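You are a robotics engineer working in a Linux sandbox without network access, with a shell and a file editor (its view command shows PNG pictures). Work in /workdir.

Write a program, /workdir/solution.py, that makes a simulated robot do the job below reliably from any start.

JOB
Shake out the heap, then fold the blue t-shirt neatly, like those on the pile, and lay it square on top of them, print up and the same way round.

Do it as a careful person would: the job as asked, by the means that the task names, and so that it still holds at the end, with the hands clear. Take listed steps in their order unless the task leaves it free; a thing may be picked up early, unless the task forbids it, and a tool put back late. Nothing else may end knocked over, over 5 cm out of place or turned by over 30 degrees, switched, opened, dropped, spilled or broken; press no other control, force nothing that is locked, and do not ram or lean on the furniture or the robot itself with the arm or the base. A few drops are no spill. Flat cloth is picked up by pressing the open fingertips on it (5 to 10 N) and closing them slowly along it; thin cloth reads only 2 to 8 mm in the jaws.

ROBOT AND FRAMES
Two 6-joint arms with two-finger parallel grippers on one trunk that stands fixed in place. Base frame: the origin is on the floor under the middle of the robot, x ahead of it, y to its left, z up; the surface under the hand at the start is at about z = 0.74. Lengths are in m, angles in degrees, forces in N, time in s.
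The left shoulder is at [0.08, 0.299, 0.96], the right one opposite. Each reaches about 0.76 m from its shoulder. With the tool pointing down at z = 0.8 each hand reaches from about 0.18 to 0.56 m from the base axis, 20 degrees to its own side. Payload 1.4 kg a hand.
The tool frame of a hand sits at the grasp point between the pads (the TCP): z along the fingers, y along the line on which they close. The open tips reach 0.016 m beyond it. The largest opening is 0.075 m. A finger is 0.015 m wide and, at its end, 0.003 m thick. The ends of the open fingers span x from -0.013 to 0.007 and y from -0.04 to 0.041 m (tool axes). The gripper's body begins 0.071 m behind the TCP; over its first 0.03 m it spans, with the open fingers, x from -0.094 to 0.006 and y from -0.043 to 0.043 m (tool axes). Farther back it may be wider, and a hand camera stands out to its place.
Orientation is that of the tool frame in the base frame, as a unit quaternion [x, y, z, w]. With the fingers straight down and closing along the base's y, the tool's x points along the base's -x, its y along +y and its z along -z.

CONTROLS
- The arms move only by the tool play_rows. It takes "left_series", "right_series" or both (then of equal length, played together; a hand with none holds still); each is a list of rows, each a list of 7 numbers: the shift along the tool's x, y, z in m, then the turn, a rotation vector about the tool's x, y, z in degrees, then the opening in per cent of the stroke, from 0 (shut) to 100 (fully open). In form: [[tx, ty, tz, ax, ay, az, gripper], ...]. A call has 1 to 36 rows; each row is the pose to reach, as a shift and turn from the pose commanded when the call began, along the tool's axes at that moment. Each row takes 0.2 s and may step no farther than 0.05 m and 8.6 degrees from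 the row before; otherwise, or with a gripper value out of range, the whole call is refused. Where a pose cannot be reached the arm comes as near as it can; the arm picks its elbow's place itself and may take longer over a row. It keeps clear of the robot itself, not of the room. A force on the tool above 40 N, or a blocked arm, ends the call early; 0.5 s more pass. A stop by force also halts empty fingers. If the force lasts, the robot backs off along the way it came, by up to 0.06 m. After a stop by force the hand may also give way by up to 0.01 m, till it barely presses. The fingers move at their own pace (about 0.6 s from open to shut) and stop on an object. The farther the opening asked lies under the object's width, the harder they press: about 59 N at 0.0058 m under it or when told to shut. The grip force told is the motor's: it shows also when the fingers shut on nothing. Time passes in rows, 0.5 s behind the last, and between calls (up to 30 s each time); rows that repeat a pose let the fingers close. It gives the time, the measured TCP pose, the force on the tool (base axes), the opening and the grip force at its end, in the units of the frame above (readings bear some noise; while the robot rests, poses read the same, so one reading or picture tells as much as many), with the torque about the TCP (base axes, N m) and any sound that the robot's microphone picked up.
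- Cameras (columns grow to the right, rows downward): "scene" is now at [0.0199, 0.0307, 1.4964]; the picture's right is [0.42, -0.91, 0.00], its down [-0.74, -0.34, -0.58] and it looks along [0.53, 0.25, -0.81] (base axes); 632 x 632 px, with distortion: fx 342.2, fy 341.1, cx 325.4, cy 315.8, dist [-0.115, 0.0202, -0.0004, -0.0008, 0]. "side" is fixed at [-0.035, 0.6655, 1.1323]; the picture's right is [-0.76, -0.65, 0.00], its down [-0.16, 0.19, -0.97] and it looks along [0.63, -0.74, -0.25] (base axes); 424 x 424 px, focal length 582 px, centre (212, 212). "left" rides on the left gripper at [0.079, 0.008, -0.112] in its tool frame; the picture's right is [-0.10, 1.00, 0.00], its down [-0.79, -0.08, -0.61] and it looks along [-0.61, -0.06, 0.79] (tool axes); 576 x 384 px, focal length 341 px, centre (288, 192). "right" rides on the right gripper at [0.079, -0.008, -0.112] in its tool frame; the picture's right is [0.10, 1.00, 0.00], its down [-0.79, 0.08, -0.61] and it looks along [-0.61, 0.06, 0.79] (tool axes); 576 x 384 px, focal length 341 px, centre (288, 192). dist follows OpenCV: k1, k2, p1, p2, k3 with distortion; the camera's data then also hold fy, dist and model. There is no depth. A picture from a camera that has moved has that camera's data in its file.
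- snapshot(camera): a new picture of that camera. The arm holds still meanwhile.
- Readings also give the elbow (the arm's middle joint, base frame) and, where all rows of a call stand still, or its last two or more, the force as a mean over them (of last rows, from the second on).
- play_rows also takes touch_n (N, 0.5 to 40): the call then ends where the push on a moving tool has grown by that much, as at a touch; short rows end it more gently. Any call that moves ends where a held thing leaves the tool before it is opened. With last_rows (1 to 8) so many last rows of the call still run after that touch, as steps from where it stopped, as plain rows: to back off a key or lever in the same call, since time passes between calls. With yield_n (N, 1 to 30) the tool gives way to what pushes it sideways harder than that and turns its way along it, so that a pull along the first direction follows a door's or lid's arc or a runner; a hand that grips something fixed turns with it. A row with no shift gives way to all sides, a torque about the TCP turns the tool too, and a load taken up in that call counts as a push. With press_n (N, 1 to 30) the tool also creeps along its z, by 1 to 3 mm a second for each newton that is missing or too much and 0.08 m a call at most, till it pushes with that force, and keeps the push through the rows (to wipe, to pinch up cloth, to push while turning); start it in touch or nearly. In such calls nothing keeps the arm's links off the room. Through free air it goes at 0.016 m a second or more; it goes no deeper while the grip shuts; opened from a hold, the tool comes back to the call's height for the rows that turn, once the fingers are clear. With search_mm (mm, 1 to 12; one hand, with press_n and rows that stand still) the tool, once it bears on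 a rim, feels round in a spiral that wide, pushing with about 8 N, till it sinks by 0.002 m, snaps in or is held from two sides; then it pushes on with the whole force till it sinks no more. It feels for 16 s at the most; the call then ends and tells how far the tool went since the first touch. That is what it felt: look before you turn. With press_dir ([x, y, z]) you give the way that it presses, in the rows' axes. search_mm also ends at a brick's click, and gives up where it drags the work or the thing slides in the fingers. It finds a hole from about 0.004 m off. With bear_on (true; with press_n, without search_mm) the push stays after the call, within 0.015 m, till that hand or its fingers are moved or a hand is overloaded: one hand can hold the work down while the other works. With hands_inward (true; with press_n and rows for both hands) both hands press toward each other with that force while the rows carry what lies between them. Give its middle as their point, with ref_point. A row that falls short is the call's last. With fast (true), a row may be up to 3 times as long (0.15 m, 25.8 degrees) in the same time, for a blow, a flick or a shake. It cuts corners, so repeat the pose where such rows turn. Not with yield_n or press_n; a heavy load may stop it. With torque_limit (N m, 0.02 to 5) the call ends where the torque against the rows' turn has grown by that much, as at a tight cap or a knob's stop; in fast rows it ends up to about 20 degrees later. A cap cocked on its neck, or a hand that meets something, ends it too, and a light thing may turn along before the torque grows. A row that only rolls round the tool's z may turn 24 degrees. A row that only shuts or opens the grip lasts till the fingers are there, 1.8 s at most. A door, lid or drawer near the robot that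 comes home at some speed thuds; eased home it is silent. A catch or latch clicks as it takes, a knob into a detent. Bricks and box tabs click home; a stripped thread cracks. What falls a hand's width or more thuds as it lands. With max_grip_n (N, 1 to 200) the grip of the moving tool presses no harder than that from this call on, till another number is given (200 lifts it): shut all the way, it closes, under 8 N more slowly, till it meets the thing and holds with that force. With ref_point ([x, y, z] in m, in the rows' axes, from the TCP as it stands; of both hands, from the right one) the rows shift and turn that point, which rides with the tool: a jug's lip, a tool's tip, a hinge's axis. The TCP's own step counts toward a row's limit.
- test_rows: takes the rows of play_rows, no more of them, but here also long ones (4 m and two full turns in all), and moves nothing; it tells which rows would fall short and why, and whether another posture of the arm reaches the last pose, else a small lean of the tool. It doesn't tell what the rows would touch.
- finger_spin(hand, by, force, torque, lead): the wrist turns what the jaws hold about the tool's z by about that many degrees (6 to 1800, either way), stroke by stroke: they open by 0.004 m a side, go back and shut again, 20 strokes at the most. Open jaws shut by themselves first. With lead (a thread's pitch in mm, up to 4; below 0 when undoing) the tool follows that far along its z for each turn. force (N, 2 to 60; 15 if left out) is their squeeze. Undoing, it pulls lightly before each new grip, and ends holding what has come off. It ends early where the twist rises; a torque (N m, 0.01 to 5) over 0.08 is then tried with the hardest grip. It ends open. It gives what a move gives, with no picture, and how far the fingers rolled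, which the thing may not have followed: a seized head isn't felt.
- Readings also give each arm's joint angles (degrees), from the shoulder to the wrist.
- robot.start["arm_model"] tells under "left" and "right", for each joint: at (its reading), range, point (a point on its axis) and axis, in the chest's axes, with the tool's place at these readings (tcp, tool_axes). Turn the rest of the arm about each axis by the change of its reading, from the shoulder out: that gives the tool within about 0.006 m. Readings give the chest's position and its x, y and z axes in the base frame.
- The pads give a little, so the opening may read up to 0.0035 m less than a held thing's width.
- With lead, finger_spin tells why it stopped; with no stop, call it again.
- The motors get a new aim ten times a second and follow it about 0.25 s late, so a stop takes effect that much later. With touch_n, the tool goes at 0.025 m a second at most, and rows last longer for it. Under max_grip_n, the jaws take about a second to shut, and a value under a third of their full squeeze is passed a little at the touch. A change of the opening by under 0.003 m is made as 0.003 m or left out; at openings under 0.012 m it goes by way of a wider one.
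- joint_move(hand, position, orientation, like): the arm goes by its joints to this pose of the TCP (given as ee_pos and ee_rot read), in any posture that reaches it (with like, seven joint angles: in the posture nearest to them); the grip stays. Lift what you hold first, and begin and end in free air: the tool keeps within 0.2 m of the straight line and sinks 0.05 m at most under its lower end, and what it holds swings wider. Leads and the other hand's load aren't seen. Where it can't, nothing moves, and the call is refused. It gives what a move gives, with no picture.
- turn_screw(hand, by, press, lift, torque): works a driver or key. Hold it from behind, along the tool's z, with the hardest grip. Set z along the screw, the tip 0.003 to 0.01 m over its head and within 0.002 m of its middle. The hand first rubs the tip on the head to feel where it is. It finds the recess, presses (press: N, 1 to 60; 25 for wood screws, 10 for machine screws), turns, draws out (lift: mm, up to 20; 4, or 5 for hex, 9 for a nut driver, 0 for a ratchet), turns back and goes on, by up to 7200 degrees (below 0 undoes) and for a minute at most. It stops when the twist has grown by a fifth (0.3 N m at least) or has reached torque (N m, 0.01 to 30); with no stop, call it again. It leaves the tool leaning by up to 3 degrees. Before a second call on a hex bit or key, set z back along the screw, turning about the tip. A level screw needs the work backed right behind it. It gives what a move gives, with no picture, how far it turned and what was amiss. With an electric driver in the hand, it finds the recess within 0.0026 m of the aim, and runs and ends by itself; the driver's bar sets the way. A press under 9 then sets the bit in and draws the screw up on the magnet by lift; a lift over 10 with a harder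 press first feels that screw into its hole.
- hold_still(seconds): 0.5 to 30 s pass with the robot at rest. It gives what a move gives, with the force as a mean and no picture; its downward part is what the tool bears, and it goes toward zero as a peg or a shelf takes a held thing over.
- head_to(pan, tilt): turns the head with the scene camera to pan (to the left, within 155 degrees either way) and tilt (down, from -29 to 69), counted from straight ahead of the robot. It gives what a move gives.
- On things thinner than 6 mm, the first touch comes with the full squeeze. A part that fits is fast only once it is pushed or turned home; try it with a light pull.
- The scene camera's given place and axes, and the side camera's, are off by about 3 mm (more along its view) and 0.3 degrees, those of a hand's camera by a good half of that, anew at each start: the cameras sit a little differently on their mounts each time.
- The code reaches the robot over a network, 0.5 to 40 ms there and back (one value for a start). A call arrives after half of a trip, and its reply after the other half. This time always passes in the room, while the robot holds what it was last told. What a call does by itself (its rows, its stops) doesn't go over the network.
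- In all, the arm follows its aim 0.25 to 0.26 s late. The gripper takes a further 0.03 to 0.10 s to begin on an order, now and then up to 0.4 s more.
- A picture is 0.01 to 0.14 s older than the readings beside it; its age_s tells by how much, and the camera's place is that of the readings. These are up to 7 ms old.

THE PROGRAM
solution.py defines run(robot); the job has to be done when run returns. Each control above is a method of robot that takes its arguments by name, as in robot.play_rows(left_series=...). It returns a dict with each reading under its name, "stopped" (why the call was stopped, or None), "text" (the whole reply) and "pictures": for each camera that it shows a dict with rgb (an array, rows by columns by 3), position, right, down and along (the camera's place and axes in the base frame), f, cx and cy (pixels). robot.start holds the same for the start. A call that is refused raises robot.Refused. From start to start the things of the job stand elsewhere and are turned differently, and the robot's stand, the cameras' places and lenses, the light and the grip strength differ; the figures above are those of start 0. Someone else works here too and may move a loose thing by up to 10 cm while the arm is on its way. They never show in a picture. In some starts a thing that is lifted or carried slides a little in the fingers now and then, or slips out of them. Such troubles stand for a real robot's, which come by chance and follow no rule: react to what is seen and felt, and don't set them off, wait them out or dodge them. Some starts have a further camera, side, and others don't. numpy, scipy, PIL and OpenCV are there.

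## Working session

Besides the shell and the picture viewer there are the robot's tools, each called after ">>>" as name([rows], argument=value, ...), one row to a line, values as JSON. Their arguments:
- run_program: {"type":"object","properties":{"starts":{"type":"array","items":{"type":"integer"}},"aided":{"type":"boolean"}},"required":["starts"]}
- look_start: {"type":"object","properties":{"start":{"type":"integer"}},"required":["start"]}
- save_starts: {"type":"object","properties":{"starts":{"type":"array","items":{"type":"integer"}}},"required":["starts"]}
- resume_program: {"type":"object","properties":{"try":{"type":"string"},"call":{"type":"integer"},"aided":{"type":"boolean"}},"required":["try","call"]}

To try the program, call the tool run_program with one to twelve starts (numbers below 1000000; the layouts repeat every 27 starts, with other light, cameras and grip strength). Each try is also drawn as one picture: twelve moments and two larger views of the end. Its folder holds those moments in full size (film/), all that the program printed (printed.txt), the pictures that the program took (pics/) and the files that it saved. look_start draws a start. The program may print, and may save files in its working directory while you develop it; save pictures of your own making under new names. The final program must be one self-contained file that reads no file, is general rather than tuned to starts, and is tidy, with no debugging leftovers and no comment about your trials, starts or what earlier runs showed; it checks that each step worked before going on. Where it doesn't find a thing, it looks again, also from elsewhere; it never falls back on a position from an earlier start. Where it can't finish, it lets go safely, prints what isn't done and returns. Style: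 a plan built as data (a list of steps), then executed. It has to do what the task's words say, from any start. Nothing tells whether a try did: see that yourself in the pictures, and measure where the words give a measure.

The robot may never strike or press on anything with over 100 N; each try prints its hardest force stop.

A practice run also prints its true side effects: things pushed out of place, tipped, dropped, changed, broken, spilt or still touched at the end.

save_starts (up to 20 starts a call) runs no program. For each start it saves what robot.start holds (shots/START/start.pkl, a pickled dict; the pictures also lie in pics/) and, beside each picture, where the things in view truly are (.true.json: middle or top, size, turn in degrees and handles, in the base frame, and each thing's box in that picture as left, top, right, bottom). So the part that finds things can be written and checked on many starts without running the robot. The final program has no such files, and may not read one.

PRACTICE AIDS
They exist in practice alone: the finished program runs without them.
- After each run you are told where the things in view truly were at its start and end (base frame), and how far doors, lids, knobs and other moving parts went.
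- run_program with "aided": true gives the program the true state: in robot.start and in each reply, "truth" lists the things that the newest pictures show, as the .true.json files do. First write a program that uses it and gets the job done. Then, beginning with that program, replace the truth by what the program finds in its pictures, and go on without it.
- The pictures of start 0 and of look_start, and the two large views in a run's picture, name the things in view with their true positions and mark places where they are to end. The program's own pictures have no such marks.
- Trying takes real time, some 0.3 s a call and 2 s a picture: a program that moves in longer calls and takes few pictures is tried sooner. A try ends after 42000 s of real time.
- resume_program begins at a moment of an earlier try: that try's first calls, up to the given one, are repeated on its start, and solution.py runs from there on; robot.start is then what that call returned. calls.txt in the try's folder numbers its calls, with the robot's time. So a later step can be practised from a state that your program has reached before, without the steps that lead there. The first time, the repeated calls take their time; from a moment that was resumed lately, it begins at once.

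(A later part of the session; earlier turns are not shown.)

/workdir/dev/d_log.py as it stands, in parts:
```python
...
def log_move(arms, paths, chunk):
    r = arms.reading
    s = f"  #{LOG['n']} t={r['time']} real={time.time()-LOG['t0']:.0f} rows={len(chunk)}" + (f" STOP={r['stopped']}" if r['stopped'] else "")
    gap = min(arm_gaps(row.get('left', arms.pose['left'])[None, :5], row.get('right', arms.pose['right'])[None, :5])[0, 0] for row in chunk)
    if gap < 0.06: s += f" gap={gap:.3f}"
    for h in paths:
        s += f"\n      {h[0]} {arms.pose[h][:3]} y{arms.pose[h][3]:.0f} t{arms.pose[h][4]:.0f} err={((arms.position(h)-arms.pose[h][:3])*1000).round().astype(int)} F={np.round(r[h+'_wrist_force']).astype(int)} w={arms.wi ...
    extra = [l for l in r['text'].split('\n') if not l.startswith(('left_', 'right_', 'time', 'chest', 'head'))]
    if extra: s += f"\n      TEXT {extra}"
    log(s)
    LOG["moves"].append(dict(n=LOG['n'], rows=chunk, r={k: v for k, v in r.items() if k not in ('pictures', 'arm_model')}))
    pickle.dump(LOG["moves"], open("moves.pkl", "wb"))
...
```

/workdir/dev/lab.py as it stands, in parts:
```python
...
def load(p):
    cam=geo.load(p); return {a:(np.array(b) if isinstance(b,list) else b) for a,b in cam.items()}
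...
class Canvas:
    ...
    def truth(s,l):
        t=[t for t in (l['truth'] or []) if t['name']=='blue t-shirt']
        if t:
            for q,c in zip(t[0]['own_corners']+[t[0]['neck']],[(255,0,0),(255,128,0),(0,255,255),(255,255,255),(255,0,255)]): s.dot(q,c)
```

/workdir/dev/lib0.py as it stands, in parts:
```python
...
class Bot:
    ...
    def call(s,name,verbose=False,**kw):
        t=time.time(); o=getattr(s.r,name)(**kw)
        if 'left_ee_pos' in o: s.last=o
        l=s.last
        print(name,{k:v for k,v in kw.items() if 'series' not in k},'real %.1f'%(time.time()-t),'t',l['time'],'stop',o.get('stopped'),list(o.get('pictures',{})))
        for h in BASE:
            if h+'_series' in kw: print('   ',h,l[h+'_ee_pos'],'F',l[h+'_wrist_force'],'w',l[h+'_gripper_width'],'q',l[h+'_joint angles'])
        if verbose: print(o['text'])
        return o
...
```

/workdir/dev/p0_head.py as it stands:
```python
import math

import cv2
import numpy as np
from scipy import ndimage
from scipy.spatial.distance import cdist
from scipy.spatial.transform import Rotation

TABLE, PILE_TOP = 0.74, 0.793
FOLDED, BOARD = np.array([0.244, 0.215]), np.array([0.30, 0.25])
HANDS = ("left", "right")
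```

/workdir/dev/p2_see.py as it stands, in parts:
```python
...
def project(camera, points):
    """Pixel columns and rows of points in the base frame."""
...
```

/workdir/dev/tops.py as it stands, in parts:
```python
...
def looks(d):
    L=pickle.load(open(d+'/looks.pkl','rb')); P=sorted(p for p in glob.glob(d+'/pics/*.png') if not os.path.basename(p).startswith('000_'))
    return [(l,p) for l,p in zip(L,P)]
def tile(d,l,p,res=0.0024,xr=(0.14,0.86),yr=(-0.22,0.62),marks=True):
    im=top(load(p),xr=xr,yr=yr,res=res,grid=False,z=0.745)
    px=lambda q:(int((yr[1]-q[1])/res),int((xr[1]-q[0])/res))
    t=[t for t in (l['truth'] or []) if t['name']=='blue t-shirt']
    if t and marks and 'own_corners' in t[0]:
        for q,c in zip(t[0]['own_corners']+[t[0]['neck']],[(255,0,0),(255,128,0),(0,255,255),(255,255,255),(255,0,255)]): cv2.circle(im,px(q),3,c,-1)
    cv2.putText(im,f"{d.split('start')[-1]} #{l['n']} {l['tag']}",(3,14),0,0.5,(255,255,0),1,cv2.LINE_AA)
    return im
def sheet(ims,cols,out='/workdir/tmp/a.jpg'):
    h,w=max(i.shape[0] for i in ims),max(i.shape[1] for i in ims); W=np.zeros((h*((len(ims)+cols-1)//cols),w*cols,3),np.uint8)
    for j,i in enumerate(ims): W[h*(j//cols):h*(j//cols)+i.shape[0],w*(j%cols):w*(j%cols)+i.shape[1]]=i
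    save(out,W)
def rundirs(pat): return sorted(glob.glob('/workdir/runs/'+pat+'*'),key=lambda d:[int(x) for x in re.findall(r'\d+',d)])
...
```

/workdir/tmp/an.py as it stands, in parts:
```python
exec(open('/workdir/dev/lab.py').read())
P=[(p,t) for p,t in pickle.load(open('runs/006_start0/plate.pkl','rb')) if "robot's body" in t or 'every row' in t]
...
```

```bash
cd /workdir/runs; for s in 6 7 8 9 10 13; do echo "=== $s"; grep -E "STEP|TROUBLE|area|misfit|corner \[|TIME|Error|strip|packet|STOP|TEXT" 010_start$s/log.txt | grep -v "LOOK" | cut -c1-190; done; tail -25 010_start6/log.txt | cut -c1-200
```

```text
=== 6
STEP find the table and the pile t 0.0
      TEXT ["left joints allow a turn about the tool's z of: [120.0, -130.0]", "right joints allow a turn about the tool's z of: [130.0, -110.0]"]
STEP shake out the heap t 3.5
      TEXT ["left joints allow a turn about the tool's z of: [120.0, -120.0]"]
      TEXT ["left joints allow a turn about the tool's z of: [120.0, -120.0]"]
      TEXT ["left joints allow a turn about the tool's z of: [110.0, -110.0]"]
      TEXT ["left joints allow a turn about the tool's z of: [110.0, -110.0]"]
      TEXT ["left joints allow a turn about the tool's z of: [120.0, -120.0]"]
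      TEXT ["left joints allow a turn about the tool's z of: [120.0, -120.0]"]
STEP spread the shirt t 23.6
      TEXT ["left joints allow a turn about the tool's z of: [120.0, -130.0]"]
      TEXT ["left joints allow a turn about the tool's z of: [120.0, -120.0]"]
      TEXT ["left joints allow a turn about the tool's z of: [120.0, -120.0]"]
      TEXT ["left joints allow a turn about the tool's z of: [110.0, -110.0]"]
      TEXT ["left joints allow a turn about the tool's z of: [110.0, -110.0]"]
      TEXT ["left joints allow a turn about the tool's z of: [120.0, -120.0]"]
      TEXT ["right joints allow a turn about the tool's z of: [120.0, -120.0]"]
      TEXT ["right joints allow a turn about the tool's z of: [120.0, -120.0]"]
      TEXT ["left joints allow a turn about the tool's z of: [120.0, -120.0]", "right joints allow a turn about the tool's z of: [120.0, -120.0]"]
      TEXT ["left joints allow a turn about the tool's z of: [120.0, -120.0]", "right joints allow a turn about the tool's z of: [120.0, -120.0]"]
      TEXT ["left joints allow a turn about the tool's z of: [120.0, -120.0]", "right joints allow a turn about the tool's z of: [120.0, -120.0]"]
      TEXT ["left joints allow a turn about the tool's z of: [120.0, -120.0]", "right joints allow a turn about the tool's z of: [120.0, -120.0]"]
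      TEXT ["left joints allow a turn about the tool's z of: [120.0, -120.0]", "right joints allow a turn about the tool's z of: [120.0, -120.0]"]
      TEXT ["left joints allow a turn about the tool's z of: [120.0, -130.0]", "right joints allow a turn about the tool's z of: [130.0, -110.0]"]
  corner [0.62  0.054] score 2.78 to left 0.483 to right 0.337
STEP lay it on its face and fold one side in t 53.3
      TEXT ["left joints allow a turn about the tool's z of: [120.0, -120.0]", "right joints allow a turn about the tool's z of: [120.0, -120.0]"]
      TEXT ["left joints allow a turn about the tool's z of: [120.0, -120.0]", "right joints allow a turn about the tool's z of: [120.0, -120.0]"]
      TEXT ["left joints allow a turn about the tool's z of: [120.0, -120.0]", "right joints allow a turn about the tool's z of: [120.0, -120.0]"]
      TEXT ["left joints allow a turn about the tool's z of: [120.0, -120.0]", "right joints allow a turn about the tool's z of: [120.0, -120.0]"]
      TEXT ["left joints allow a turn about the tool's z of: [120.0, -120.0]", "right joints allow a turn about the tool's z of: [120.0, -120.0]"]
      TEXT ["left joints allow a turn about the tool's z of: [130.0, -120.0]", "right joints allow a turn about the tool's z of: [120.0, -90.0]"]
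  drawn misfit 0.0099 [0.465 0.295] 259.0 1.0 area 0.082372 ink 0 0
      TEXT ["left joints allow a turn about the tool's z of: [120.0, -120.0]", "right joints allow a turn about the tool's z of: [120.0, -120.0]"]
      TEXT ["left joints allow a turn about the tool's z of: [120.0, -120.0]", "right joints allow a turn about the tool's z of: [120.0, -120.0]"]
TROUBLE the shirt does not lie flat
      TEXT ["left joints allow a turn about the tool's z of: [120.0, -130.0]", "right joints allow a turn about the tool's z of: [130.0, -120.0]"]
STEP spread the shirt t 72.2
  area 0.129 side misfit [(0.0107, 1.0), (0.011, -1.0), (0.012, -1.0), (0.0122, -1.0), (0.0122, 1.0), (0.0123, 1.0)] False
      TEXT ["left joints allow a turn about the tool's z of: [120.0, -120.0]"]
      TEXT ["left joints allow a turn about the tool's z of: [120.0, -120.0]"]
      TEXT ["left joints allow a turn about the tool's z of: [110.0, -110.0]"]
      TEXT ["left joints allow a turn about the tool's z of: [110.0, -110.0]"]
      TEXT ["left joints allow a turn about the tool's z of: [120.0, -120.0]"]
      TEXT ["right joints allow a turn about the tool's z of: [120.0, -120.0]"]
      TEXT ["right joints allow a turn about the tool's z of: [120.0, -120.0]"]
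      TEXT ["left joints allow a turn about the tool's z of: [120.0, -120.0]", "right joints allow a turn about the tool's z of: [120.0, -120.0]"]
      TEXT ["left joints allow a turn about the tool's z of: [120.0, -120.0]", "right joints allow a turn about the tool's z of: [120.0, -120.0]"]
      TEXT ["left joints allow a turn about the tool's z of: [120.0, -120.0]", "right joints allow a turn about the tool's z of: [120.0, -120.0]"]
      TEXT ["left joints allow a turn about the tool's z of: [120.0, -120.0]", "right joints allow a turn about the tool's z of: [120.0, -120.0]"]
      TEXT ["left joints allow a turn about the tool's z of: [120.0, -120.0]", "right joints allow a turn about the tool's z of: [120.0, -120.0]"]
      TEXT ["left joints allow a turn about the tool's z of: [110.0, -130.0]", "right joints allow a turn about the tool's z of: [130.0, -120.0]"]
  corner [0.588 0.298] score 1.08 to left 0.301 to right 0.455
  corner [0.564 0.052] score 0.92 to left 0.446 to right 0.283
STEP lay it on its face and fold one side in t 103.3
      TEXT ["left joints allow a turn about the tool's z of: [120.0, -120.0]", "right joints allow a turn about the tool's z of: [120.0, -120.0]"]
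      TEXT ["left joints allow a turn about the tool's z of: [120.0, -120.0]", "right joints allow a turn about the tool's z of: [120.0, -120.0]"]
      TEXT ["left joints allow a turn about the tool's z of: [110.0, -110.0]", "right joints allow a turn about the tool's z of: [120.0, -120.0]"]
      TEXT ["left joints allow a turn about the tool's z of: [110.0, -110.0]", "right joints allow a turn about the tool's z of: [120.0, -120.0]"]
      TEXT ["left joints allow a turn about the tool's z of: [130.0, -120.0]", "right joints allow a turn about the tool's z of: [120.0, -80.0]"]
  drawn misfit inf [0.412 0.312] -92.0 1.0 area 0.026071999999999998 ink 0 0
      TEXT ["left joints allow a turn about the tool's z of: [120.0, -120.0]", "right joints allow a turn about the tool's z of: [120.0, -120.0]"]
      TEXT ["left joints allow a turn about the tool's z of: [120.0, -120.0]", "right joints allow a turn about the tool's z of: [120.0, -120.0]"]
TROUBLE the shirt does not lie flat
      TEXT ["left joints allow a turn about the tool's z of: [120.0, -130.0]", "right joints allow a turn about the tool's z of: [130.0, -120.0]"]
STEP spread the shirt t 121.1
      TEXT ["left joints allow a turn about the tool's z of: [120.0, -120.0]"]
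      TEXT ["left joints allow a turn about the tool's z of: [120.0, -120.0]"]
      TEXT ["left joints allow a turn about the tool's z of: [110.0, -110.0]"]
      TEXT ["left joints allow a turn about the tool's z of: [110.0, -110.0]"]
      TEXT ["left joints allow a turn about the tool's z of: [120.0, -120.0]"]
      TEXT ["right joints allow a turn about the tool's z of: [120.0, -120.0]"]
      TEXT ["right joints allow a turn about the tool's z of: [120.0, -120.0]"]
      TEXT ["left joints allow a turn about the tool's z of: [120.0, -120.0]", "right joints allow a turn about the tool's z of: [120.0, -120.0]"]
      TEXT ["left joints allow a turn about the tool's z of: [120.0, -120.0]", "right joints allow a turn about the tool's z of: [120.0, -120.0]"]
      TEXT ["left joints allow a turn about the tool's z of: [120.0, -120.0]", "right joints allow a turn about the tool's z of: [120.0, -120.0]"]
      TEXT ["left joints allow a turn about the tool's z of: [120.0, -120.0]", "right joints allow a turn about the tool's z of: [120.0, -120.0]"]
      TEXT ["left joints allow a turn about the tool's z of: [120.0, -120.0]", "right joints allow a turn about the tool's z of: [120.0, -120.0]"]
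      TEXT ["left joints allow a turn about the tool's z of: [120.0, -130.0]", "right joints allow a turn about the tool's z of: [130.0, -120.0]"]
  area 0.137 side misfit [(0.0083, -1.0), (0.0091, 1.0), (0.0105, 1.0), (0.0106, 1.0), (0.0115, -1.0), (0.0125, -1.0)] True
  body misfit 0.0037 angle 6
  corner [0.642 0.37 ] score 0.65 to left 0.335 to right 0.539
  corner [0.676 0.024] score 0.60 to left 0.533 to right 0.379
  corner [ 0.394 -0.03 ] score 0.44 to left 0.449 to right 0.092
      TEXT ["left joints allow a turn about the tool's z of: [120.0, -120.0]"]
      TEXT ["left joints allow a turn about the tool's z of: [120.0, -120.0]"]
      TEXT ["left joints allow a turn about the tool's z of: [110.0, -110.0]"]
      TEXT ["left joints allow a turn about the tool's z of: [110.0, -110.0]"]
      TEXT ["left joints allow a turn about the tool's z of: [120.0, -120.0]"]
      TEXT ["right joints allow a turn about the tool's z of: [120.0, -120.0]"]
      TEXT ["right joints allow a turn about the tool's z of: [120.0, -120.0]"]
  #94 t=171.5 real=2477 rows=8 STOP=stopped in row 8 (right hand): the held thing left the tool; the commanded pose is now the measured one
      TEXT ["left joints allow a turn about the tool's z of: [120.0, -120.0]", "right joints allow a turn about the tool's z of: [120.0, -120.0]", 'stopped in row 8 (right hand): the held th
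TROUBLE stopped in row 8 (right hand): the held thing left the tool; the commanded pose is now the measured one
  #95 t=172.4 real=2495 rows=10 STOP=stopped in row 1 (right hand): the held thing left the tool; the commanded pose is now the measured one
      TEXT ["left joints allow a turn about the tool's z of: [120.0, -120.0]", "right joints allow a turn about the tool's z of: [120.0, -120.0]", 'stopped in row 1 (right hand): the held th
=== 7
STEP find the table and the pile t 0.0
      TEXT ["left joints allow a turn about the tool's z of: [120.0, -130.0]", "right joints allow a turn about the tool's z of: [130.0, -120.0]"]
TROUBLE the pile is not in sight
STEP find the table and the pile t 3.0
TROUBLE the pile is not in sight
STEP find the table and the pile t 3.0
TROUBLE the pile is not in sight
STEP find the table and the pile t 3.0
TROUBLE the pile is not in sight
STEP find the table and the pile t 3.0
TROUBLE the pile is not in sight
STEP find the table and the pile t 3.0
TROUBLE the pile is not in sight
STEP find the table and the pile t 3.0
TROUBLE the pile is not in sight
=== 8
STEP find the table and the pile t 0.0
      TEXT ["left joints allow a turn about the tool's z of: [120.0, -130.0]", "right joints allow a turn about the tool's z of: [130.0, -120.0]"]
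STEP shake out the heap t 3.4
      TEXT ["left joints allow a turn about the tool's z of: [120.0, -120.0]"]
      TEXT ["left joints allow a turn about the tool's z of: [120.0, -120.0]"]
      TEXT ["left joints allow a turn about the tool's z of: [110.0, -110.0]"]
      TEXT ["left joints allow a turn about the tool's z of: [110.0, -110.0]"]
      TEXT ["left joints allow a turn about the tool's z of: [120.0, -120.0]"]
      TEXT ["left joints allow a turn about the tool's z of: [120.0, -120.0]"]
STEP spread the shirt t 23.1
      TEXT ["left joints allow a turn about the tool's z of: [120.0, -130.0]"]
      TEXT ["left joints allow a turn about the tool's z of: [120.0, -120.0]"]
      TEXT ["left joints allow a turn about the tool's z of: [120.0, -120.0]"]
      TEXT ["left joints allow a turn about the tool's z of: [110.0, -110.0]"]
      TEXT ["left joints allow a turn about the tool's z of: [110.0, -110.0]"]
      TEXT ["left joints allow a turn about the tool's z of: [120.0, -120.0]"]
      TEXT ["right joints allow a turn about the tool's z of: [120.0, -120.0]"]
      TEXT ["right joints allow a turn about the tool's z of: [120.0, -120.0]"]
      TEXT ["left joints allow a turn about the tool's z of: [120.0, -120.0]", "right joints allow a turn about the tool's z of: [120.0, -110.0]"]
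      TEXT ["left joints allow a turn about the tool's z of: [120.0, -120.0]", "right joints allow a turn about the tool's z of: [120.0, -110.0]"]
      TEXT ["left joints allow a turn about the tool's z of: [120.0, -120.0]", "right joints allow a turn about the tool's z of: [110.0, -120.0]"]
      TEXT ["left joints allow a turn about the tool's z of: [120.0, -120.0]", "right joints allow a turn about the tool's z of: [120.0, -120.0]"]
      TEXT ["left joints allow a turn about the tool's z of: [120.0, -120.0]", "right joints allow a turn about the tool's z of: [120.0, -120.0]"]
      TEXT ["left joints allow a turn about the tool's z of: [120.0, -130.0]", "right joints allow a turn about the tool's z of: [130.0, -120.0]"]
  corner [ 0.426 -0.018] score 3.12 to left 0.508 to right 0.105
  corner [0.516 0.354] score 0.90 to left 0.256 to right 0.394
  corner [0.528 0.26 ] score 0.29 to left 0.319 to right 0.322
      TEXT ["left joints allow a turn about the tool's z of: [120.0, -120.0]"]
      TEXT ["left joints allow a turn about the tool's z of: [120.0, -120.0]"]
      TEXT ["left joints allow a turn about the tool's z of: [110.0, -110.0]"]
      TEXT ["left joints allow a turn about the tool's z of: [110.0, -110.0]"]
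      TEXT ["left joints allow a turn about the tool's z of: [120.0, -120.0]"]
      TEXT ["right joints allow a turn about the tool's z of: [120.0, -120.0]"]
      TEXT ["right joints allow a turn about the tool's z of: [120.0, -120.0]"]
      TEXT ["left joints allow a turn about the tool's z of: [120.0, -120.0]", "right joints allow a turn about the tool's z of: [120.0, -110.0]"]
      TEXT ["left joints allow a turn about the tool's z of: [120.0, -120.0]", "right joints allow a turn about the tool's z of: [110.0, -120.0]"]
      TEXT ["left joints allow a turn about the tool's z of: [120.0, -120.0]", "right joints allow a turn about the tool's z of: [120.0, -110.0]"]
      TEXT ["left joints allow a turn about the tool's z of: [120.0, -120.0]", "right joints allow a turn about the tool's z of: [120.0, -120.0]"]
      TEXT ["left joints allow a turn about the tool's z of: [120.0, -120.0]", "right joints allow a turn about the tool's z of: [120.0, -120.0]"]
      TEXT ["left joints allow a turn about the tool's z of: [120.0, -130.0]", "right joints allow a turn about the tool's z of: [130.0, -120.0]"]
  area 0.139 side misfit [(0.0086, -1.0), (0.01, 1.0), (0.0106, 1.0), (0.0118, -1.0), (0.0118, -1.0), (0.0128, 1.0)] True
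  body misfit 0.0041 angle 8
  corner [0.256 0.27 ] score 1.80 to left 0.207 to right 0.275
  corner [0.668 0.106] score 0.62 to left 0.529 to right 0.361
  corner [0.614 0.444] score 0.49 to left 0.326 to right 0.529
  corner [0.634 0.404] score 0.32 to left 0.352 to right 0.508
  corner [0.298 0.204] score 0.16 to left 0.271 to right 0.203
      TEXT ["left joints allow a turn about the tool's z of: [120.0, -120.0]"]
< truncated lines 163-408 >
...]
      TEXT ["left joints allow a turn about the tool's z of: [110.0, -110.0]"]
      TEXT ["left joints allow a turn about the tool's z of: [120.0, -120.0]"]
      TEXT ["right joints allow a turn about the tool's z of: [120.0, -120.0]"]
      TEXT ["right joints allow a turn about the tool's z of: [120.0, -120.0]"]
      TEXT ["left joints allow a turn about the tool's z of: [120.0, -120.0]", "right joints allow a turn about the tool's z of: [120.0, -120.0]"]
      TEXT ["left joints allow a turn about the tool's z of: [120.0, -120.0]", "right joints allow a turn about the tool's z of: [120.0, -120.0]"]
      TEXT ["left joints allow a turn about the tool's z of: [120.0, -120.0]", "right joints allow a turn about the tool's z of: [120.0, -120.0]"]
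      TEXT ["left joints allow a turn about the tool's z of: [120.0, -120.0]", "right joints allow a turn about the tool's z of: [120.0, -120.0]"]
      TEXT ["left joints allow a turn about the tool's z of: [120.0, -120.0]", "right joints allow a turn about the tool's z of: [120.0, -120.0]"]
      TEXT ["left joints allow a turn about the tool's z of: [120.0, -130.0]", "right joints allow a turn about the tool's z of: [130.0, -120.0]"]
  corner [0.48  0.022] score 1.60 to left 0.477 to right 0.189
  corner [0.574 0.27 ] score 0.34 to left 0.325 to right 0.413
  corner [ 0.41  -0.034] score 0.31 to left 0.513 to right 0.108
      TEXT ["left joints allow a turn about the tool's z of: [120.0, -120.0]"]
      TEXT ["left joints allow a turn about the tool's z of: [120.0, -120.0]"]
      TEXT ["left joints allow a turn about the tool's z of: [110.0, -110.0]"]
      TEXT ["left joints allow a turn about the tool's z of: [110.0, -110.0]"]
      TEXT ["left joints allow a turn about the tool's z of: [120.0, -120.0]"]
      TEXT ["right joints allow a turn about the tool's z of: [120.0, -120.0]"]
      TEXT ["right joints allow a turn about the tool's z of: [120.0, -120.0]"]
      TEXT ["left joints allow a turn about the tool's z of: [120.0, -120.0]", "right joints allow a turn about the tool's z of: [120.0, -120.0]"]
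      TEXT ["left joints allow a turn about the tool's z of: [120.0, -120.0]", "right joints allow a turn about the tool's z of: [120.0, -120.0]"]
      TEXT ["left joints allow a turn about the tool's z of: [120.0, -120.0]", "right joints allow a turn about the tool's z of: [120.0, -120.0]"]
      TEXT ["left joints allow a turn about the tool's z of: [120.0, -120.0]", "right joints allow a turn about the tool's z of: [120.0, -120.0]"]
      TEXT ["left joints allow a turn about the tool's z of: [120.0, -120.0]", "right joints allow a turn about the tool's z of: [120.0, -120.0]"]
      TEXT ["left joints allow a turn about the tool's z of: [120.0, -130.0]", "right joints allow a turn about the tool's z of: [130.0, -120.0]"]
  corner [0.616 0.106] score 0.64 to left 0.439 to right 0.335
  corner [0.472 0.39 ] score 0.45 to left 0.162 to right 0.436
      TEXT ["left joints allow a turn about the tool's z of: [120.0, -120.0]"]
      TEXT ["left joints allow a turn about the tool's z of: [120.0, -120.0]"]
TROUBLE the left hand holds no cloth
      TEXT ["left joints allow a turn about the tool's z of: [120.0, -120.0]"]
      TEXT ["left joints allow a turn about the tool's z of: [120.0, -130.0]"]
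STEP spread the shirt t 203.1
TIME UP
=== 13
STEP find the table and the pile t 0.0
      TEXT ["left joints allow a turn about the tool's z of: [120.0, -130.0]", "right joints allow a turn about the tool's z of: [130.0, -120.0]"]
STEP shake out the heap t 3.6
      TEXT ["left joints allow a turn about the tool's z of: [120.0, -120.0]"]
      TEXT ["left joints allow a turn about the tool's z of: [120.0, -120.0]"]
      TEXT ["left joints allow a turn about the tool's z of: [110.0, -110.0]"]
      TEXT ["left joints allow a turn about the tool's z of: [110.0, -110.0]"]
      TEXT ["left joints allow a turn about the tool's z of: [120.0, -120.0]"]
      TEXT ["left joints allow a turn about the tool's z of: [120.0, -120.0]"]
STEP spread the shirt t 19.0
      TEXT ["left joints allow a turn about the tool's z of: [120.0, -130.0]"]
      TEXT ["left joints allow a turn about the tool's z of: [120.0, -120.0]"]
      TEXT ["left joints allow a turn about the tool's z of: [120.0, -120.0]"]
      TEXT ["left joints allow a turn about the tool's z of: [110.0, -110.0]"]
      TEXT ["left joints allow a turn about the tool's z of: [110.0, -110.0]"]
      TEXT ["left joints allow a turn about the tool's z of: [120.0, -120.0]"]
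      TEXT ["right joints allow a turn about the tool's z of: [120.0, -120.0]"]
      TEXT ["right joints allow a turn about the tool's z of: [120.0, -120.0]"]
      TEXT ["left joints allow a turn about the tool's z of: [120.0, -120.0]", "right joints allow a turn about the tool's z of: [120.0, -120.0]"]
      TEXT ["left joints allow a turn about the tool's z of: [120.0, -120.0]", "right joints allow a turn about the tool's z of: [120.0, -120.0]"]
      TEXT ["left joints allow a turn about the tool's z of: [120.0, -120.0]", "right joints allow a turn about the tool's z of: [120.0, -120.0]"]
      TEXT ["left joints allow a turn about the tool's z of: [120.0, -120.0]", "right joints allow a turn about the tool's z of: [120.0, -120.0]"]
      TEXT ["left joints allow a turn about the tool's z of: [120.0, -130.0]", "right joints allow a turn about the tool's z of: [130.0, -120.0]"]
  corner [0.526 0.29 ] score 2.00 to left 0.302 to right 0.349
  corner [0.518 0.044] score 0.57 to left 0.497 to right 0.215
  corner [0.44  0.388] score 0.38 to left 0.173 to right 0.392
      TEXT ["left joints allow a turn about the tool's z of: [120.0, -120.0]"]
      TEXT ["left joints allow a turn about the tool's z of: [120.0, -120.0]"]
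      TEXT ["left joints allow a turn about the tool's z of: [110.0, -110.0]"]
      TEXT ["left joints allow a turn about the tool's z of: [110.0, -110.0]"]
      TEXT ["left joints allow a turn about the tool's z of: [120.0, -120.0]"]
      TEXT ["right joints allow a turn about the tool's z of: [120.0, -120.0]"]
      TEXT ["right joints allow a turn about the tool's z of: [120.0, -120.0]"]
      TEXT ["left joints allow a turn about the tool's z of: [120.0, -120.0]", "right joints allow a turn about the tool's z of: [120.0, -120.0]"]
      TEXT ["left joints allow a turn about the tool's z of: [120.0, -120.0]", "right joints allow a turn about the tool's z of: [120.0, -120.0]"]
      TEXT ["left joints allow a turn about the tool's z of: [120.0, -120.0]", "right joints allow a turn about the tool's z of: [120.0, -120.0]"]
      TEXT ["left joints allow a turn about the tool's z of: [120.0, -120.0]", "right joints allow a turn about the tool's z of: [120.0, -120.0]"]
      TEXT ["left joints allow a turn about the tool's z of: [120.0, -120.0]", "right joints allow a turn about the tool's z of: [120.0, -120.0]"]
      TEXT ["left joints allow a turn about the tool's z of: [120.0, -130.0]", "right joints allow a turn about the tool's z of: [130.0, -120.0]"]
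  corner [0.614 0.346] score 3.20 to left 0.353 to right 0.455
  corner [0.486 0.046] score 1.00 to left 0.498 to right 0.182
  corner [0.556 0.124] score 0.92 to left 0.461 to right 0.273
STEP lay it on its face and fold one side in t 77.7
      TEXT ["left joints allow a turn about the tool's z of: [120.0, -120.0]", "right joints allow a turn about the tool's z of: [120.0, -120.0]"]
      TEXT ["left joints allow a turn about the tool's z of: [120.0, -120.0]", "right joints allow a turn about the tool's z of: [120.0, -120.0]"]
      TEXT ["left joints allow a turn about the tool's z of: [110.0, -110.0]", "right joints allow a turn about the tool's z of: [110.0, -110.0]"]
      TEXT ["left joints allow a turn about the tool's z of: [110.0, -110.0]", "right joints allow a turn about the tool's z of: [110.0, -110.0]"]
      TEXT ["left joints allow a turn about the tool's z of: [130.0, -110.0]", "right joints allow a turn about the tool's z of: [120.0, 0.0]"]
  drawn misfit inf [0.348 0.384] -72.0 1.0 area 0.02496 ink 0 0
      TEXT ["left joints allow a turn about the tool's z of: [120.0, -120.0]", "right joints allow a turn about the tool's z of: [120.0, -40.0]"]
      TEXT ["left joints allow a turn about the tool's z of: [120.0, -120.0]", "right joints allow a turn about the tool's z of: [120.0, -40.0]"]
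TROUBLE the shirt does not lie flat
      TEXT ["left joints allow a turn about the tool's z of: [120.0, -130.0]", "right joints allow a turn about the tool's z of: [130.0, -120.0]"]
STEP spread the shirt t 96.0
      TEXT ["left joints allow a turn about the tool's z of: [120.0, -120.0]"]
      TEXT ["left joints allow a turn about the tool's z of: [120.0, -120.0]"]
TROUBLE the left hand holds no cloth
      TEXT ["left joints allow a turn about the tool's z of: [120.0, -120.0]"]
      TEXT ["left joints allow a turn about the tool's z of: [120.0, -130.0]"]
STEP spread the shirt t 104.3
      TEXT ["left joints allow a turn about the tool's z of: [120.0, -120.0]"]
      TEXT ["left joints allow a turn about the tool's z of: [120.0, -120.0]"]
TROUBLE the left hand holds no cloth
      TEXT ["left joints allow a turn about the tool's z of: [120.0, -120.0]"]
      TEXT ["left joints allow a turn about the tool's z of: [120.0, -130.0]"]
STEP spread the shirt t 112.5
      TEXT ["left joints allow a turn about the tool's z of: [120.0, -120.0]"]
      TEXT ["left joints allow a turn about the tool's z of: [120.0, -120.0]"]
TROUBLE the left hand holds no cloth
      TEXT ["left joints allow a turn about the tool's z of: [120.0, -120.0]"]
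      TEXT ["left joints allow a turn about the tool's z of: [120.0, -130.0]"]
STEP spread the shirt t 120.4
      TEXT ["left joints allow a turn about the tool's z of: [120.0, -120.0]"]
      TEXT ["left joints allow a turn about the tool's z of: [120.0, -120.0]"]
TROUBLE the left hand holds no cloth
      TEXT ["left joints allow a turn about the tool's z of: [120.0, -120.0]"]
      TEXT ["left joints allow a turn about the tool's z of: [120.0, -130.0]"]
STEP spread the shirt t 128.4
      TEXT ["left joints allow a turn about the tool's z of: [120.0, -120.0]"]
      TEXT ["left joints allow a turn about the tool's z of: [120.0, -120.0]"]
TROUBLE the left hand holds no cloth
      TEXT ["left joints allow a turn about the tool's z of: [120.0, -120.0]"]
      TEXT ["left joints allow a turn about the tool's z of: [120.0, -130.0]"]
STEP spread the shirt t 136.6
      TEXT ["left joints allow a turn about the tool's z of: [120.0, -120.0]"]
      TEXT ["left joints allow a turn about the tool's z of: [120.0, -120.0]"]
      TEXT ["left joints allow a turn about the tool's z of: [110.0, -110.0]"]
      TEXT ["left joints allow a turn about the tool's z of: [110.0, -110.0]"]
      TEXT ["left joints allow a turn about the tool's z of: [120.0, -120.0]"]
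      TEXT ["right joints allow a turn about the tool's z of: [120.0, -120.0]"]
      TEXT ["right joints allow a turn about the tool's z of: [120.0, -120.0]"]
      TEXT ["left joints allow a turn about the tool's z of: [120.0, -120.0]", "right joints allow a turn about the tool's z of: [110.0, -110.0]"]
      TEXT ["left joints allow a turn about the tool's z of: [120.0, -120.0]", "right joints allow a turn about the tool's z of: [110.0, -110.0]"]
      TEXT ["left joints allow a turn about the tool's z of: [120.0, -120.0]", "right joints allow a turn about the tool's z of: [110.0, -110.0]"]
      TEXT ["left joints allow a turn about the tool's z of: [120.0, -120.0]", "right joints allow a turn about the tool's z of: [120.0, -120.0]"]
      TEXT ["left joints allow a turn about the tool's z of: [120.0, -120.0]", "right joints allow a turn about the tool's z of: [120.0, -120.0]"]
      TEXT ["left joints allow a turn about the tool's z of: [120.0, -130.0]", "right joints allow a turn about the tool's z of: [130.0, -120.0]"]
  corner [0.39  0.052] score 1.39 to left 0.384 to right 0.091
  corner [0.542 0.192] score 1.31 to left 0.338 to right 0.263
  corner [0.43  0.504] score 0.49 to left 0.155 to right 0.442
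  corner [0.54  0.392] score 0.24 to left 0.245 to right 0.391
      TEXT ["left joints allow a turn about the tool's z of: [120.0, -120.0]"]
      TEXT ["left joints allow a turn about the tool's z of: [120.0, -120.0]"]
      TEXT ["left joints allow a turn about the tool's z of: [110.0, -110.0]"]
      TEXT ["left joints allow a turn about the tool's z of: [110.0, -110.0]"]
      TEXT ["left joints allow a turn about the tool's z of: [120.0, -120.0]"]
      TEXT ["right joints allow a turn about the tool's z of: [120.0, -120.0]"]
      TEXT ["right joints allow a turn about the tool's z of: [120.0, -120.0]"]
      TEXT ["left joints allow a turn about the tool's z of: [120.0, -120.0]", "right joints allow a turn about the tool's z of: [120.0, -110.0]"]
      TEXT ["left joints allow a turn about the tool's z of: [120.0, -120.0]", "right joints allow a turn about the tool's z of: [120.0, -110.0]"]
      TEXT ["left joints allow a turn about the tool's z of: [120.0, -120.0]", "right joints allow a turn about the tool's z of: [120.0, -110.0]"]
      TEXT ["left joints allow a turn about the tool's z of: [120.0, -120.0]", "right joints allow a turn about the tool's z of: [120.0, -120.0]"]
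      TEXT ["left joints allow a turn about the tool's z of: [120.0, -120.0]", "right joints allow a turn about the tool's z of: [120.0, -120.0]"]
      TEXT ["left joints allow a turn about the tool's z of: [120.0, -130.0]", "right joints allow a turn about the tool's z of: [130.0, -120.0]"]
TIME UP
    span = self.stretch(place, 0.57)
  File "solution.py", line 670, in stretch
    arms.play({hand: [(arms.shifted(hand, up=0.1), None), (place(span)[hand], None)] for hand in HANDS}, speed=0.4)
    ~~~~~~~~~^^^^^^^^^^^^^^^^^^^^^^^^^^^^^^^^^^^^^^^^^^^^^^^^^^^^^^^^^^^^^^^^^^^^^^^^^^^^^^^^^^^^^^^^^^^^^^^^^^^^^^
  File "solution.py", line 245, in play
    raise Trouble(self.reading["stopped"])
<run_path>.Trouble: stopped in row 8 (right hand): the held thing left the tool; the commanded pose is now the measured one

During handling of the above exception, another exception occurred:

Traceback (most recent call last):
  File "solution.py", line 940, in run
    try: _run(robot)
         ~~~~^^^^^^^
  File "solution.py", line 930, in run
    job.let_go()
    ~~~~~~~~~~^^
  File "solution.py", line 897, in let_go
    arms.play({hand: [(facing(hand, self.spreading.at((0.45 if hand == "left" else 0.1, 0.1)), 0.8), None)] for hand in high})
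    ~~~~~~~~~^^^^^^^^^^^^^^^^^^^^^^^^^^^^^^^^^^^^^^^^^^^^^^^^^^^^^^^^^^^^^^^^^^^^^^^^^^^^^^^^^^^^^^^^^^^^^^^^^^^^^^^^^^^^^^^^^
  File "solution.py", line 245, in play
    raise Trouble(self.reading["stopped"])
<run_path>.Trouble: stopped in row 1 (right hand): the held thing left the tool; the commanded pose is now the measured one

END 172.4
```

```bash
cd /workdir; sed -i '/joints allow a turn/{/stopped\|reach/!d}' runs/010_*/log.txt; sed -i "s/if not l.startswith(('left_', 'right_', 'time', 'chest', 'head'))/if not l.startswith(('left_', 'right_', 'time', 'chest', 'head', 'left joints allow', 'right joints allow'))/" dev/d_log.py; cat > dev/seq.py <<'EOF'
"""seq.py RUNPREFIX TAGREGEX starts... : one row of top views per start"""
import sys; sys.path.insert(0,'/workdir/dev')
from tops import *
rows=[]
for s in sys.argv[3:]:
    d=f'/workdir/runs/{sys.argv[1]}_start{s}'
    rows.append([tile(d,l,p,0.0036,xr=(0.14,0.8),yr=(-0.2,0.6)) for l,p in looks(d) if re.fullmatch(sys.argv[2],l['tag']) and 'scene' in p])
n=min(9,max(map(len,rows))); blank=np.zeros_like(rows[0][0])
sheet([im for r in rows for im in (r+[blank]*n)[:n]],n)
EOF
python3 dev/seq.py 010 "laid|drawn|face up" 0 1 2 3 4 5; python3 -c "
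from PIL import Image; print(Image.open('/workdir/tmp/a.jpg').size)"
```

```text
(2007, 1104)
```

View /workdir/tmp/a.jpg

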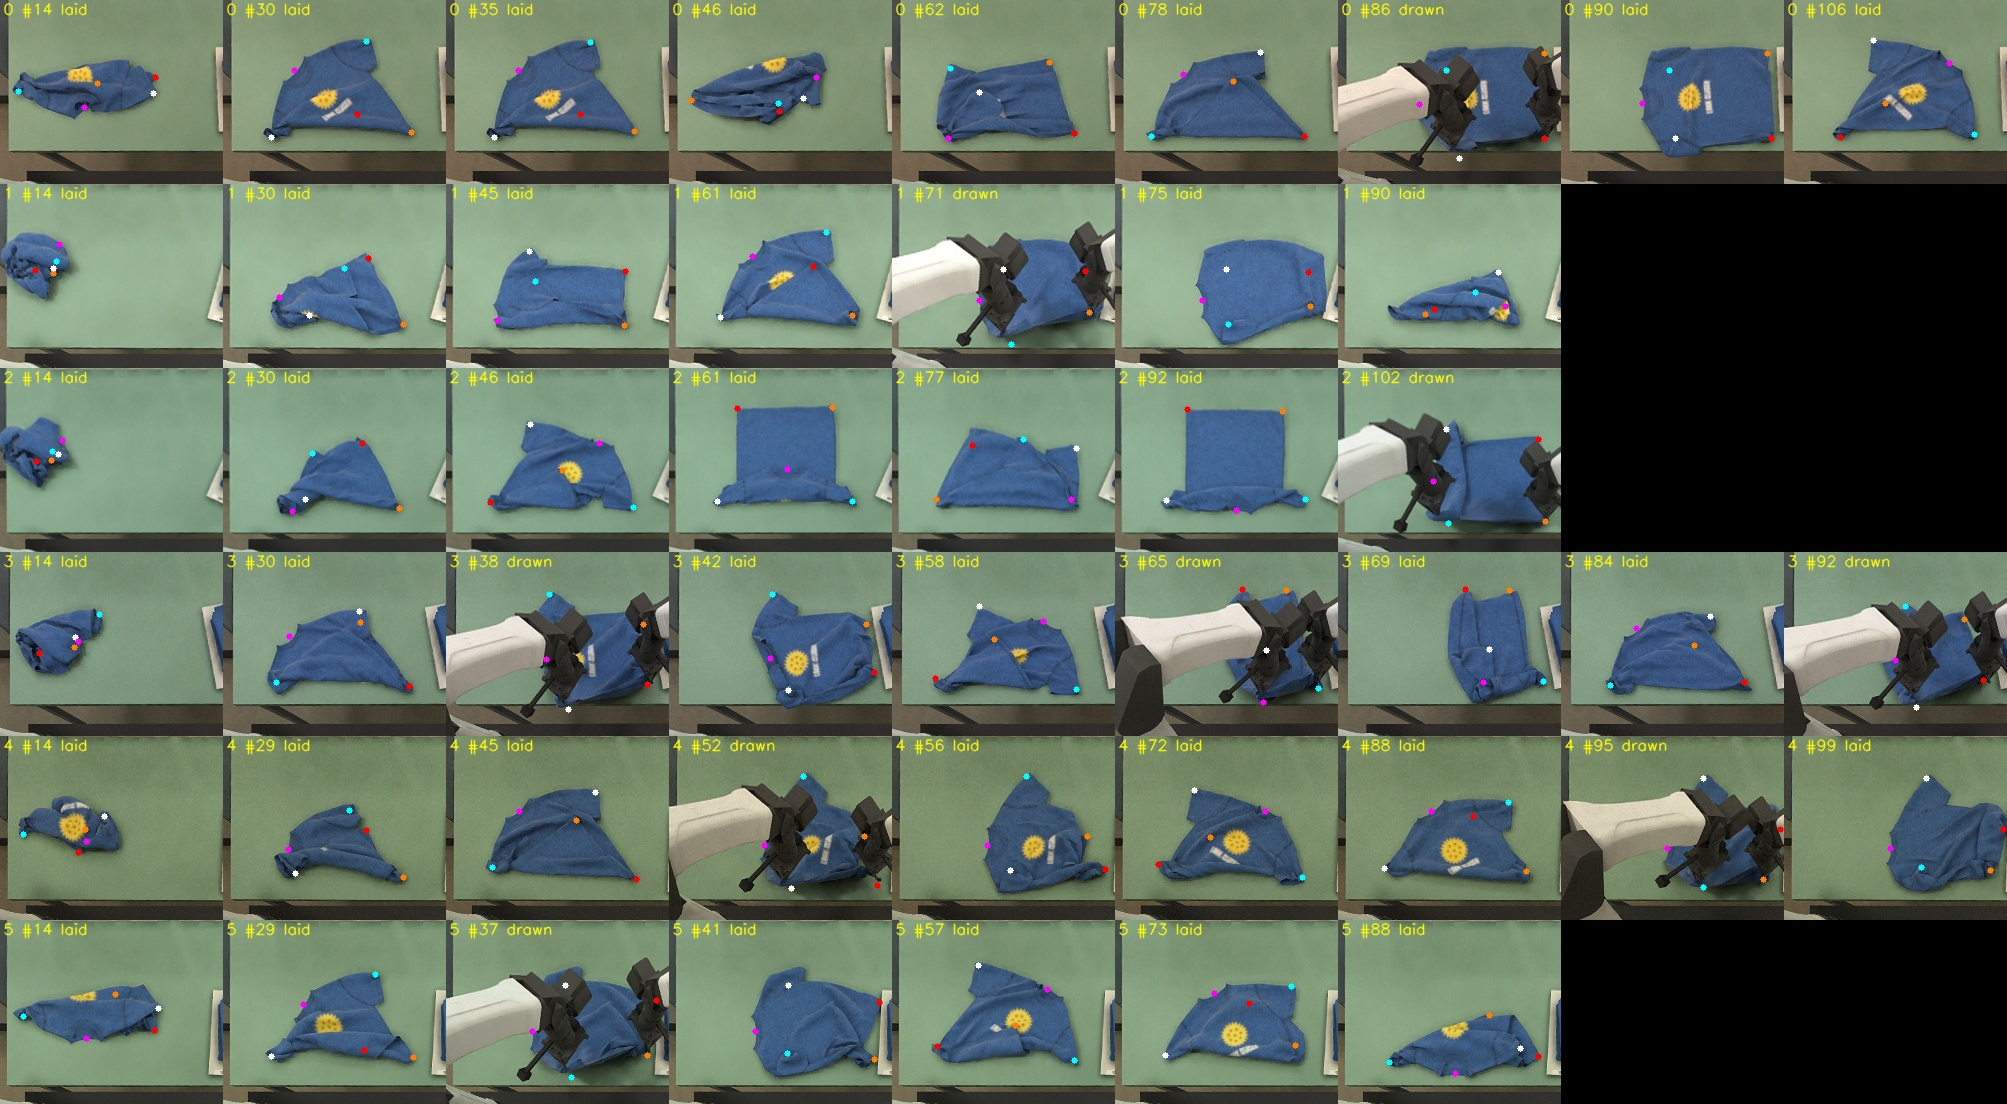

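```bash
cd /workdir; python3 dev/seq.py 010 "laid|face up" 6 8 9 10 13; cp tmp/a.jpg tmp/b.jpg; python3 - <<'EOF'
exec(open('/workdir/dev/lab.py').read())
ims=[]
for d in rundirs('010'):
    if not os.path.exists(d+'/looks.pkl'): continue
    L=looks(d)
    for i,(l,p) in enumerate(L):
        if l['tag']=='drawn':
            l2,p2=L[i-1]; cam=load(p2); im=cam['rgb'].copy()
            t=[t for t in (l2['truth'] or []) if t['name']=='blue t-shirt']
            if t:
                for q,c in zip(t[0]['own_corners']+[t[0]['neck']],[(255,0,0),(255,128,0),(0,255,255),(255,255,255),(255,0,255)]): cv2.circle(im,tuple(project(cam,q).astype(int).tolist()),4,c,-1)
                print(d[-7:],l2['n'],np.array(t[0]['own_corners'])[:,2],l2['r']['left_ee_pos'],l2['r']['right_ee_pos'])
            im=im[20:380,60:560]; cv2.putText(im,f"{d.split('start')[-1]} #{l2['n']}",(3,14),0,0.5,(255,255,0),1); ims.append(im)
sheet(ims[:16],4)
EOF
```

```text
Traceback (most recent call last):
  File "<stdin>", line 12, in <module>
KeyError: 'left_ee_pos'
```

```bash
cd /workdir; python3 - <<'EOF'
exec(open('/workdir/dev/lab.py').read())
ims=[]
for d in rundirs('010'):
    if not os.path.exists(d+'/looks.pkl'): continue
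    L=looks(d)
    for i,(l,p) in enumerate(L):
        if l['tag']=='drawn':
            l2,p2=L[i-1]; cam=load(p2); im=cam['rgb'].copy()
            t=[t for t in (l2['truth'] or []) if t['name']=='blue t-shirt']
            if t:
                for q,c in zip(t[0]['own_corners']+[t[0]['neck']],[(255,0,0),(255,128,0),(0,255,255),(255,255,255),(255,0,255)]): cv2.circle(im,tuple(project(cam,q).astype(int).tolist()),4,c,-1)
                print(d[-7:],l2['n'],np.array(t[0]['own_corners'])[:,2])
            im=im[20:380,60:560].copy(); cv2.putText(im,f"{d.split('start')[-1]} #{l2['n']}",(3,14),0,0.5,(255,255,0),1); ims.append(im)
sheet(ims[:16],4)
EOF
```

```text
_start0 82 [1.208 0.897 0.793 1.333]
_start1 67 [0.924 1.244 1.278 0.748]
_start2 98 [0.893 1.204 1.308 0.808]
_start3 34 [1.22  0.974 0.819 1.339]
_start3 62 [0.799 0.858 1.199 1.053]
_start3 88 [1.228 0.966 0.815 1.312]
_start4 49 [1.216 1.051 0.807 1.32 ]
_start4 92 [0.974 1.228 1.304 0.786]
_start5 33 [0.969 1.218 1.321 0.798]
_start6 34 [0.915 1.227 1.348 0.817]
_start6 62 [0.831 0.923 1.196 1.082]
_start8 80 [1.218 0.93  0.813 1.344]
start13 49 [0.899 0.824 1.111 1.231]
```

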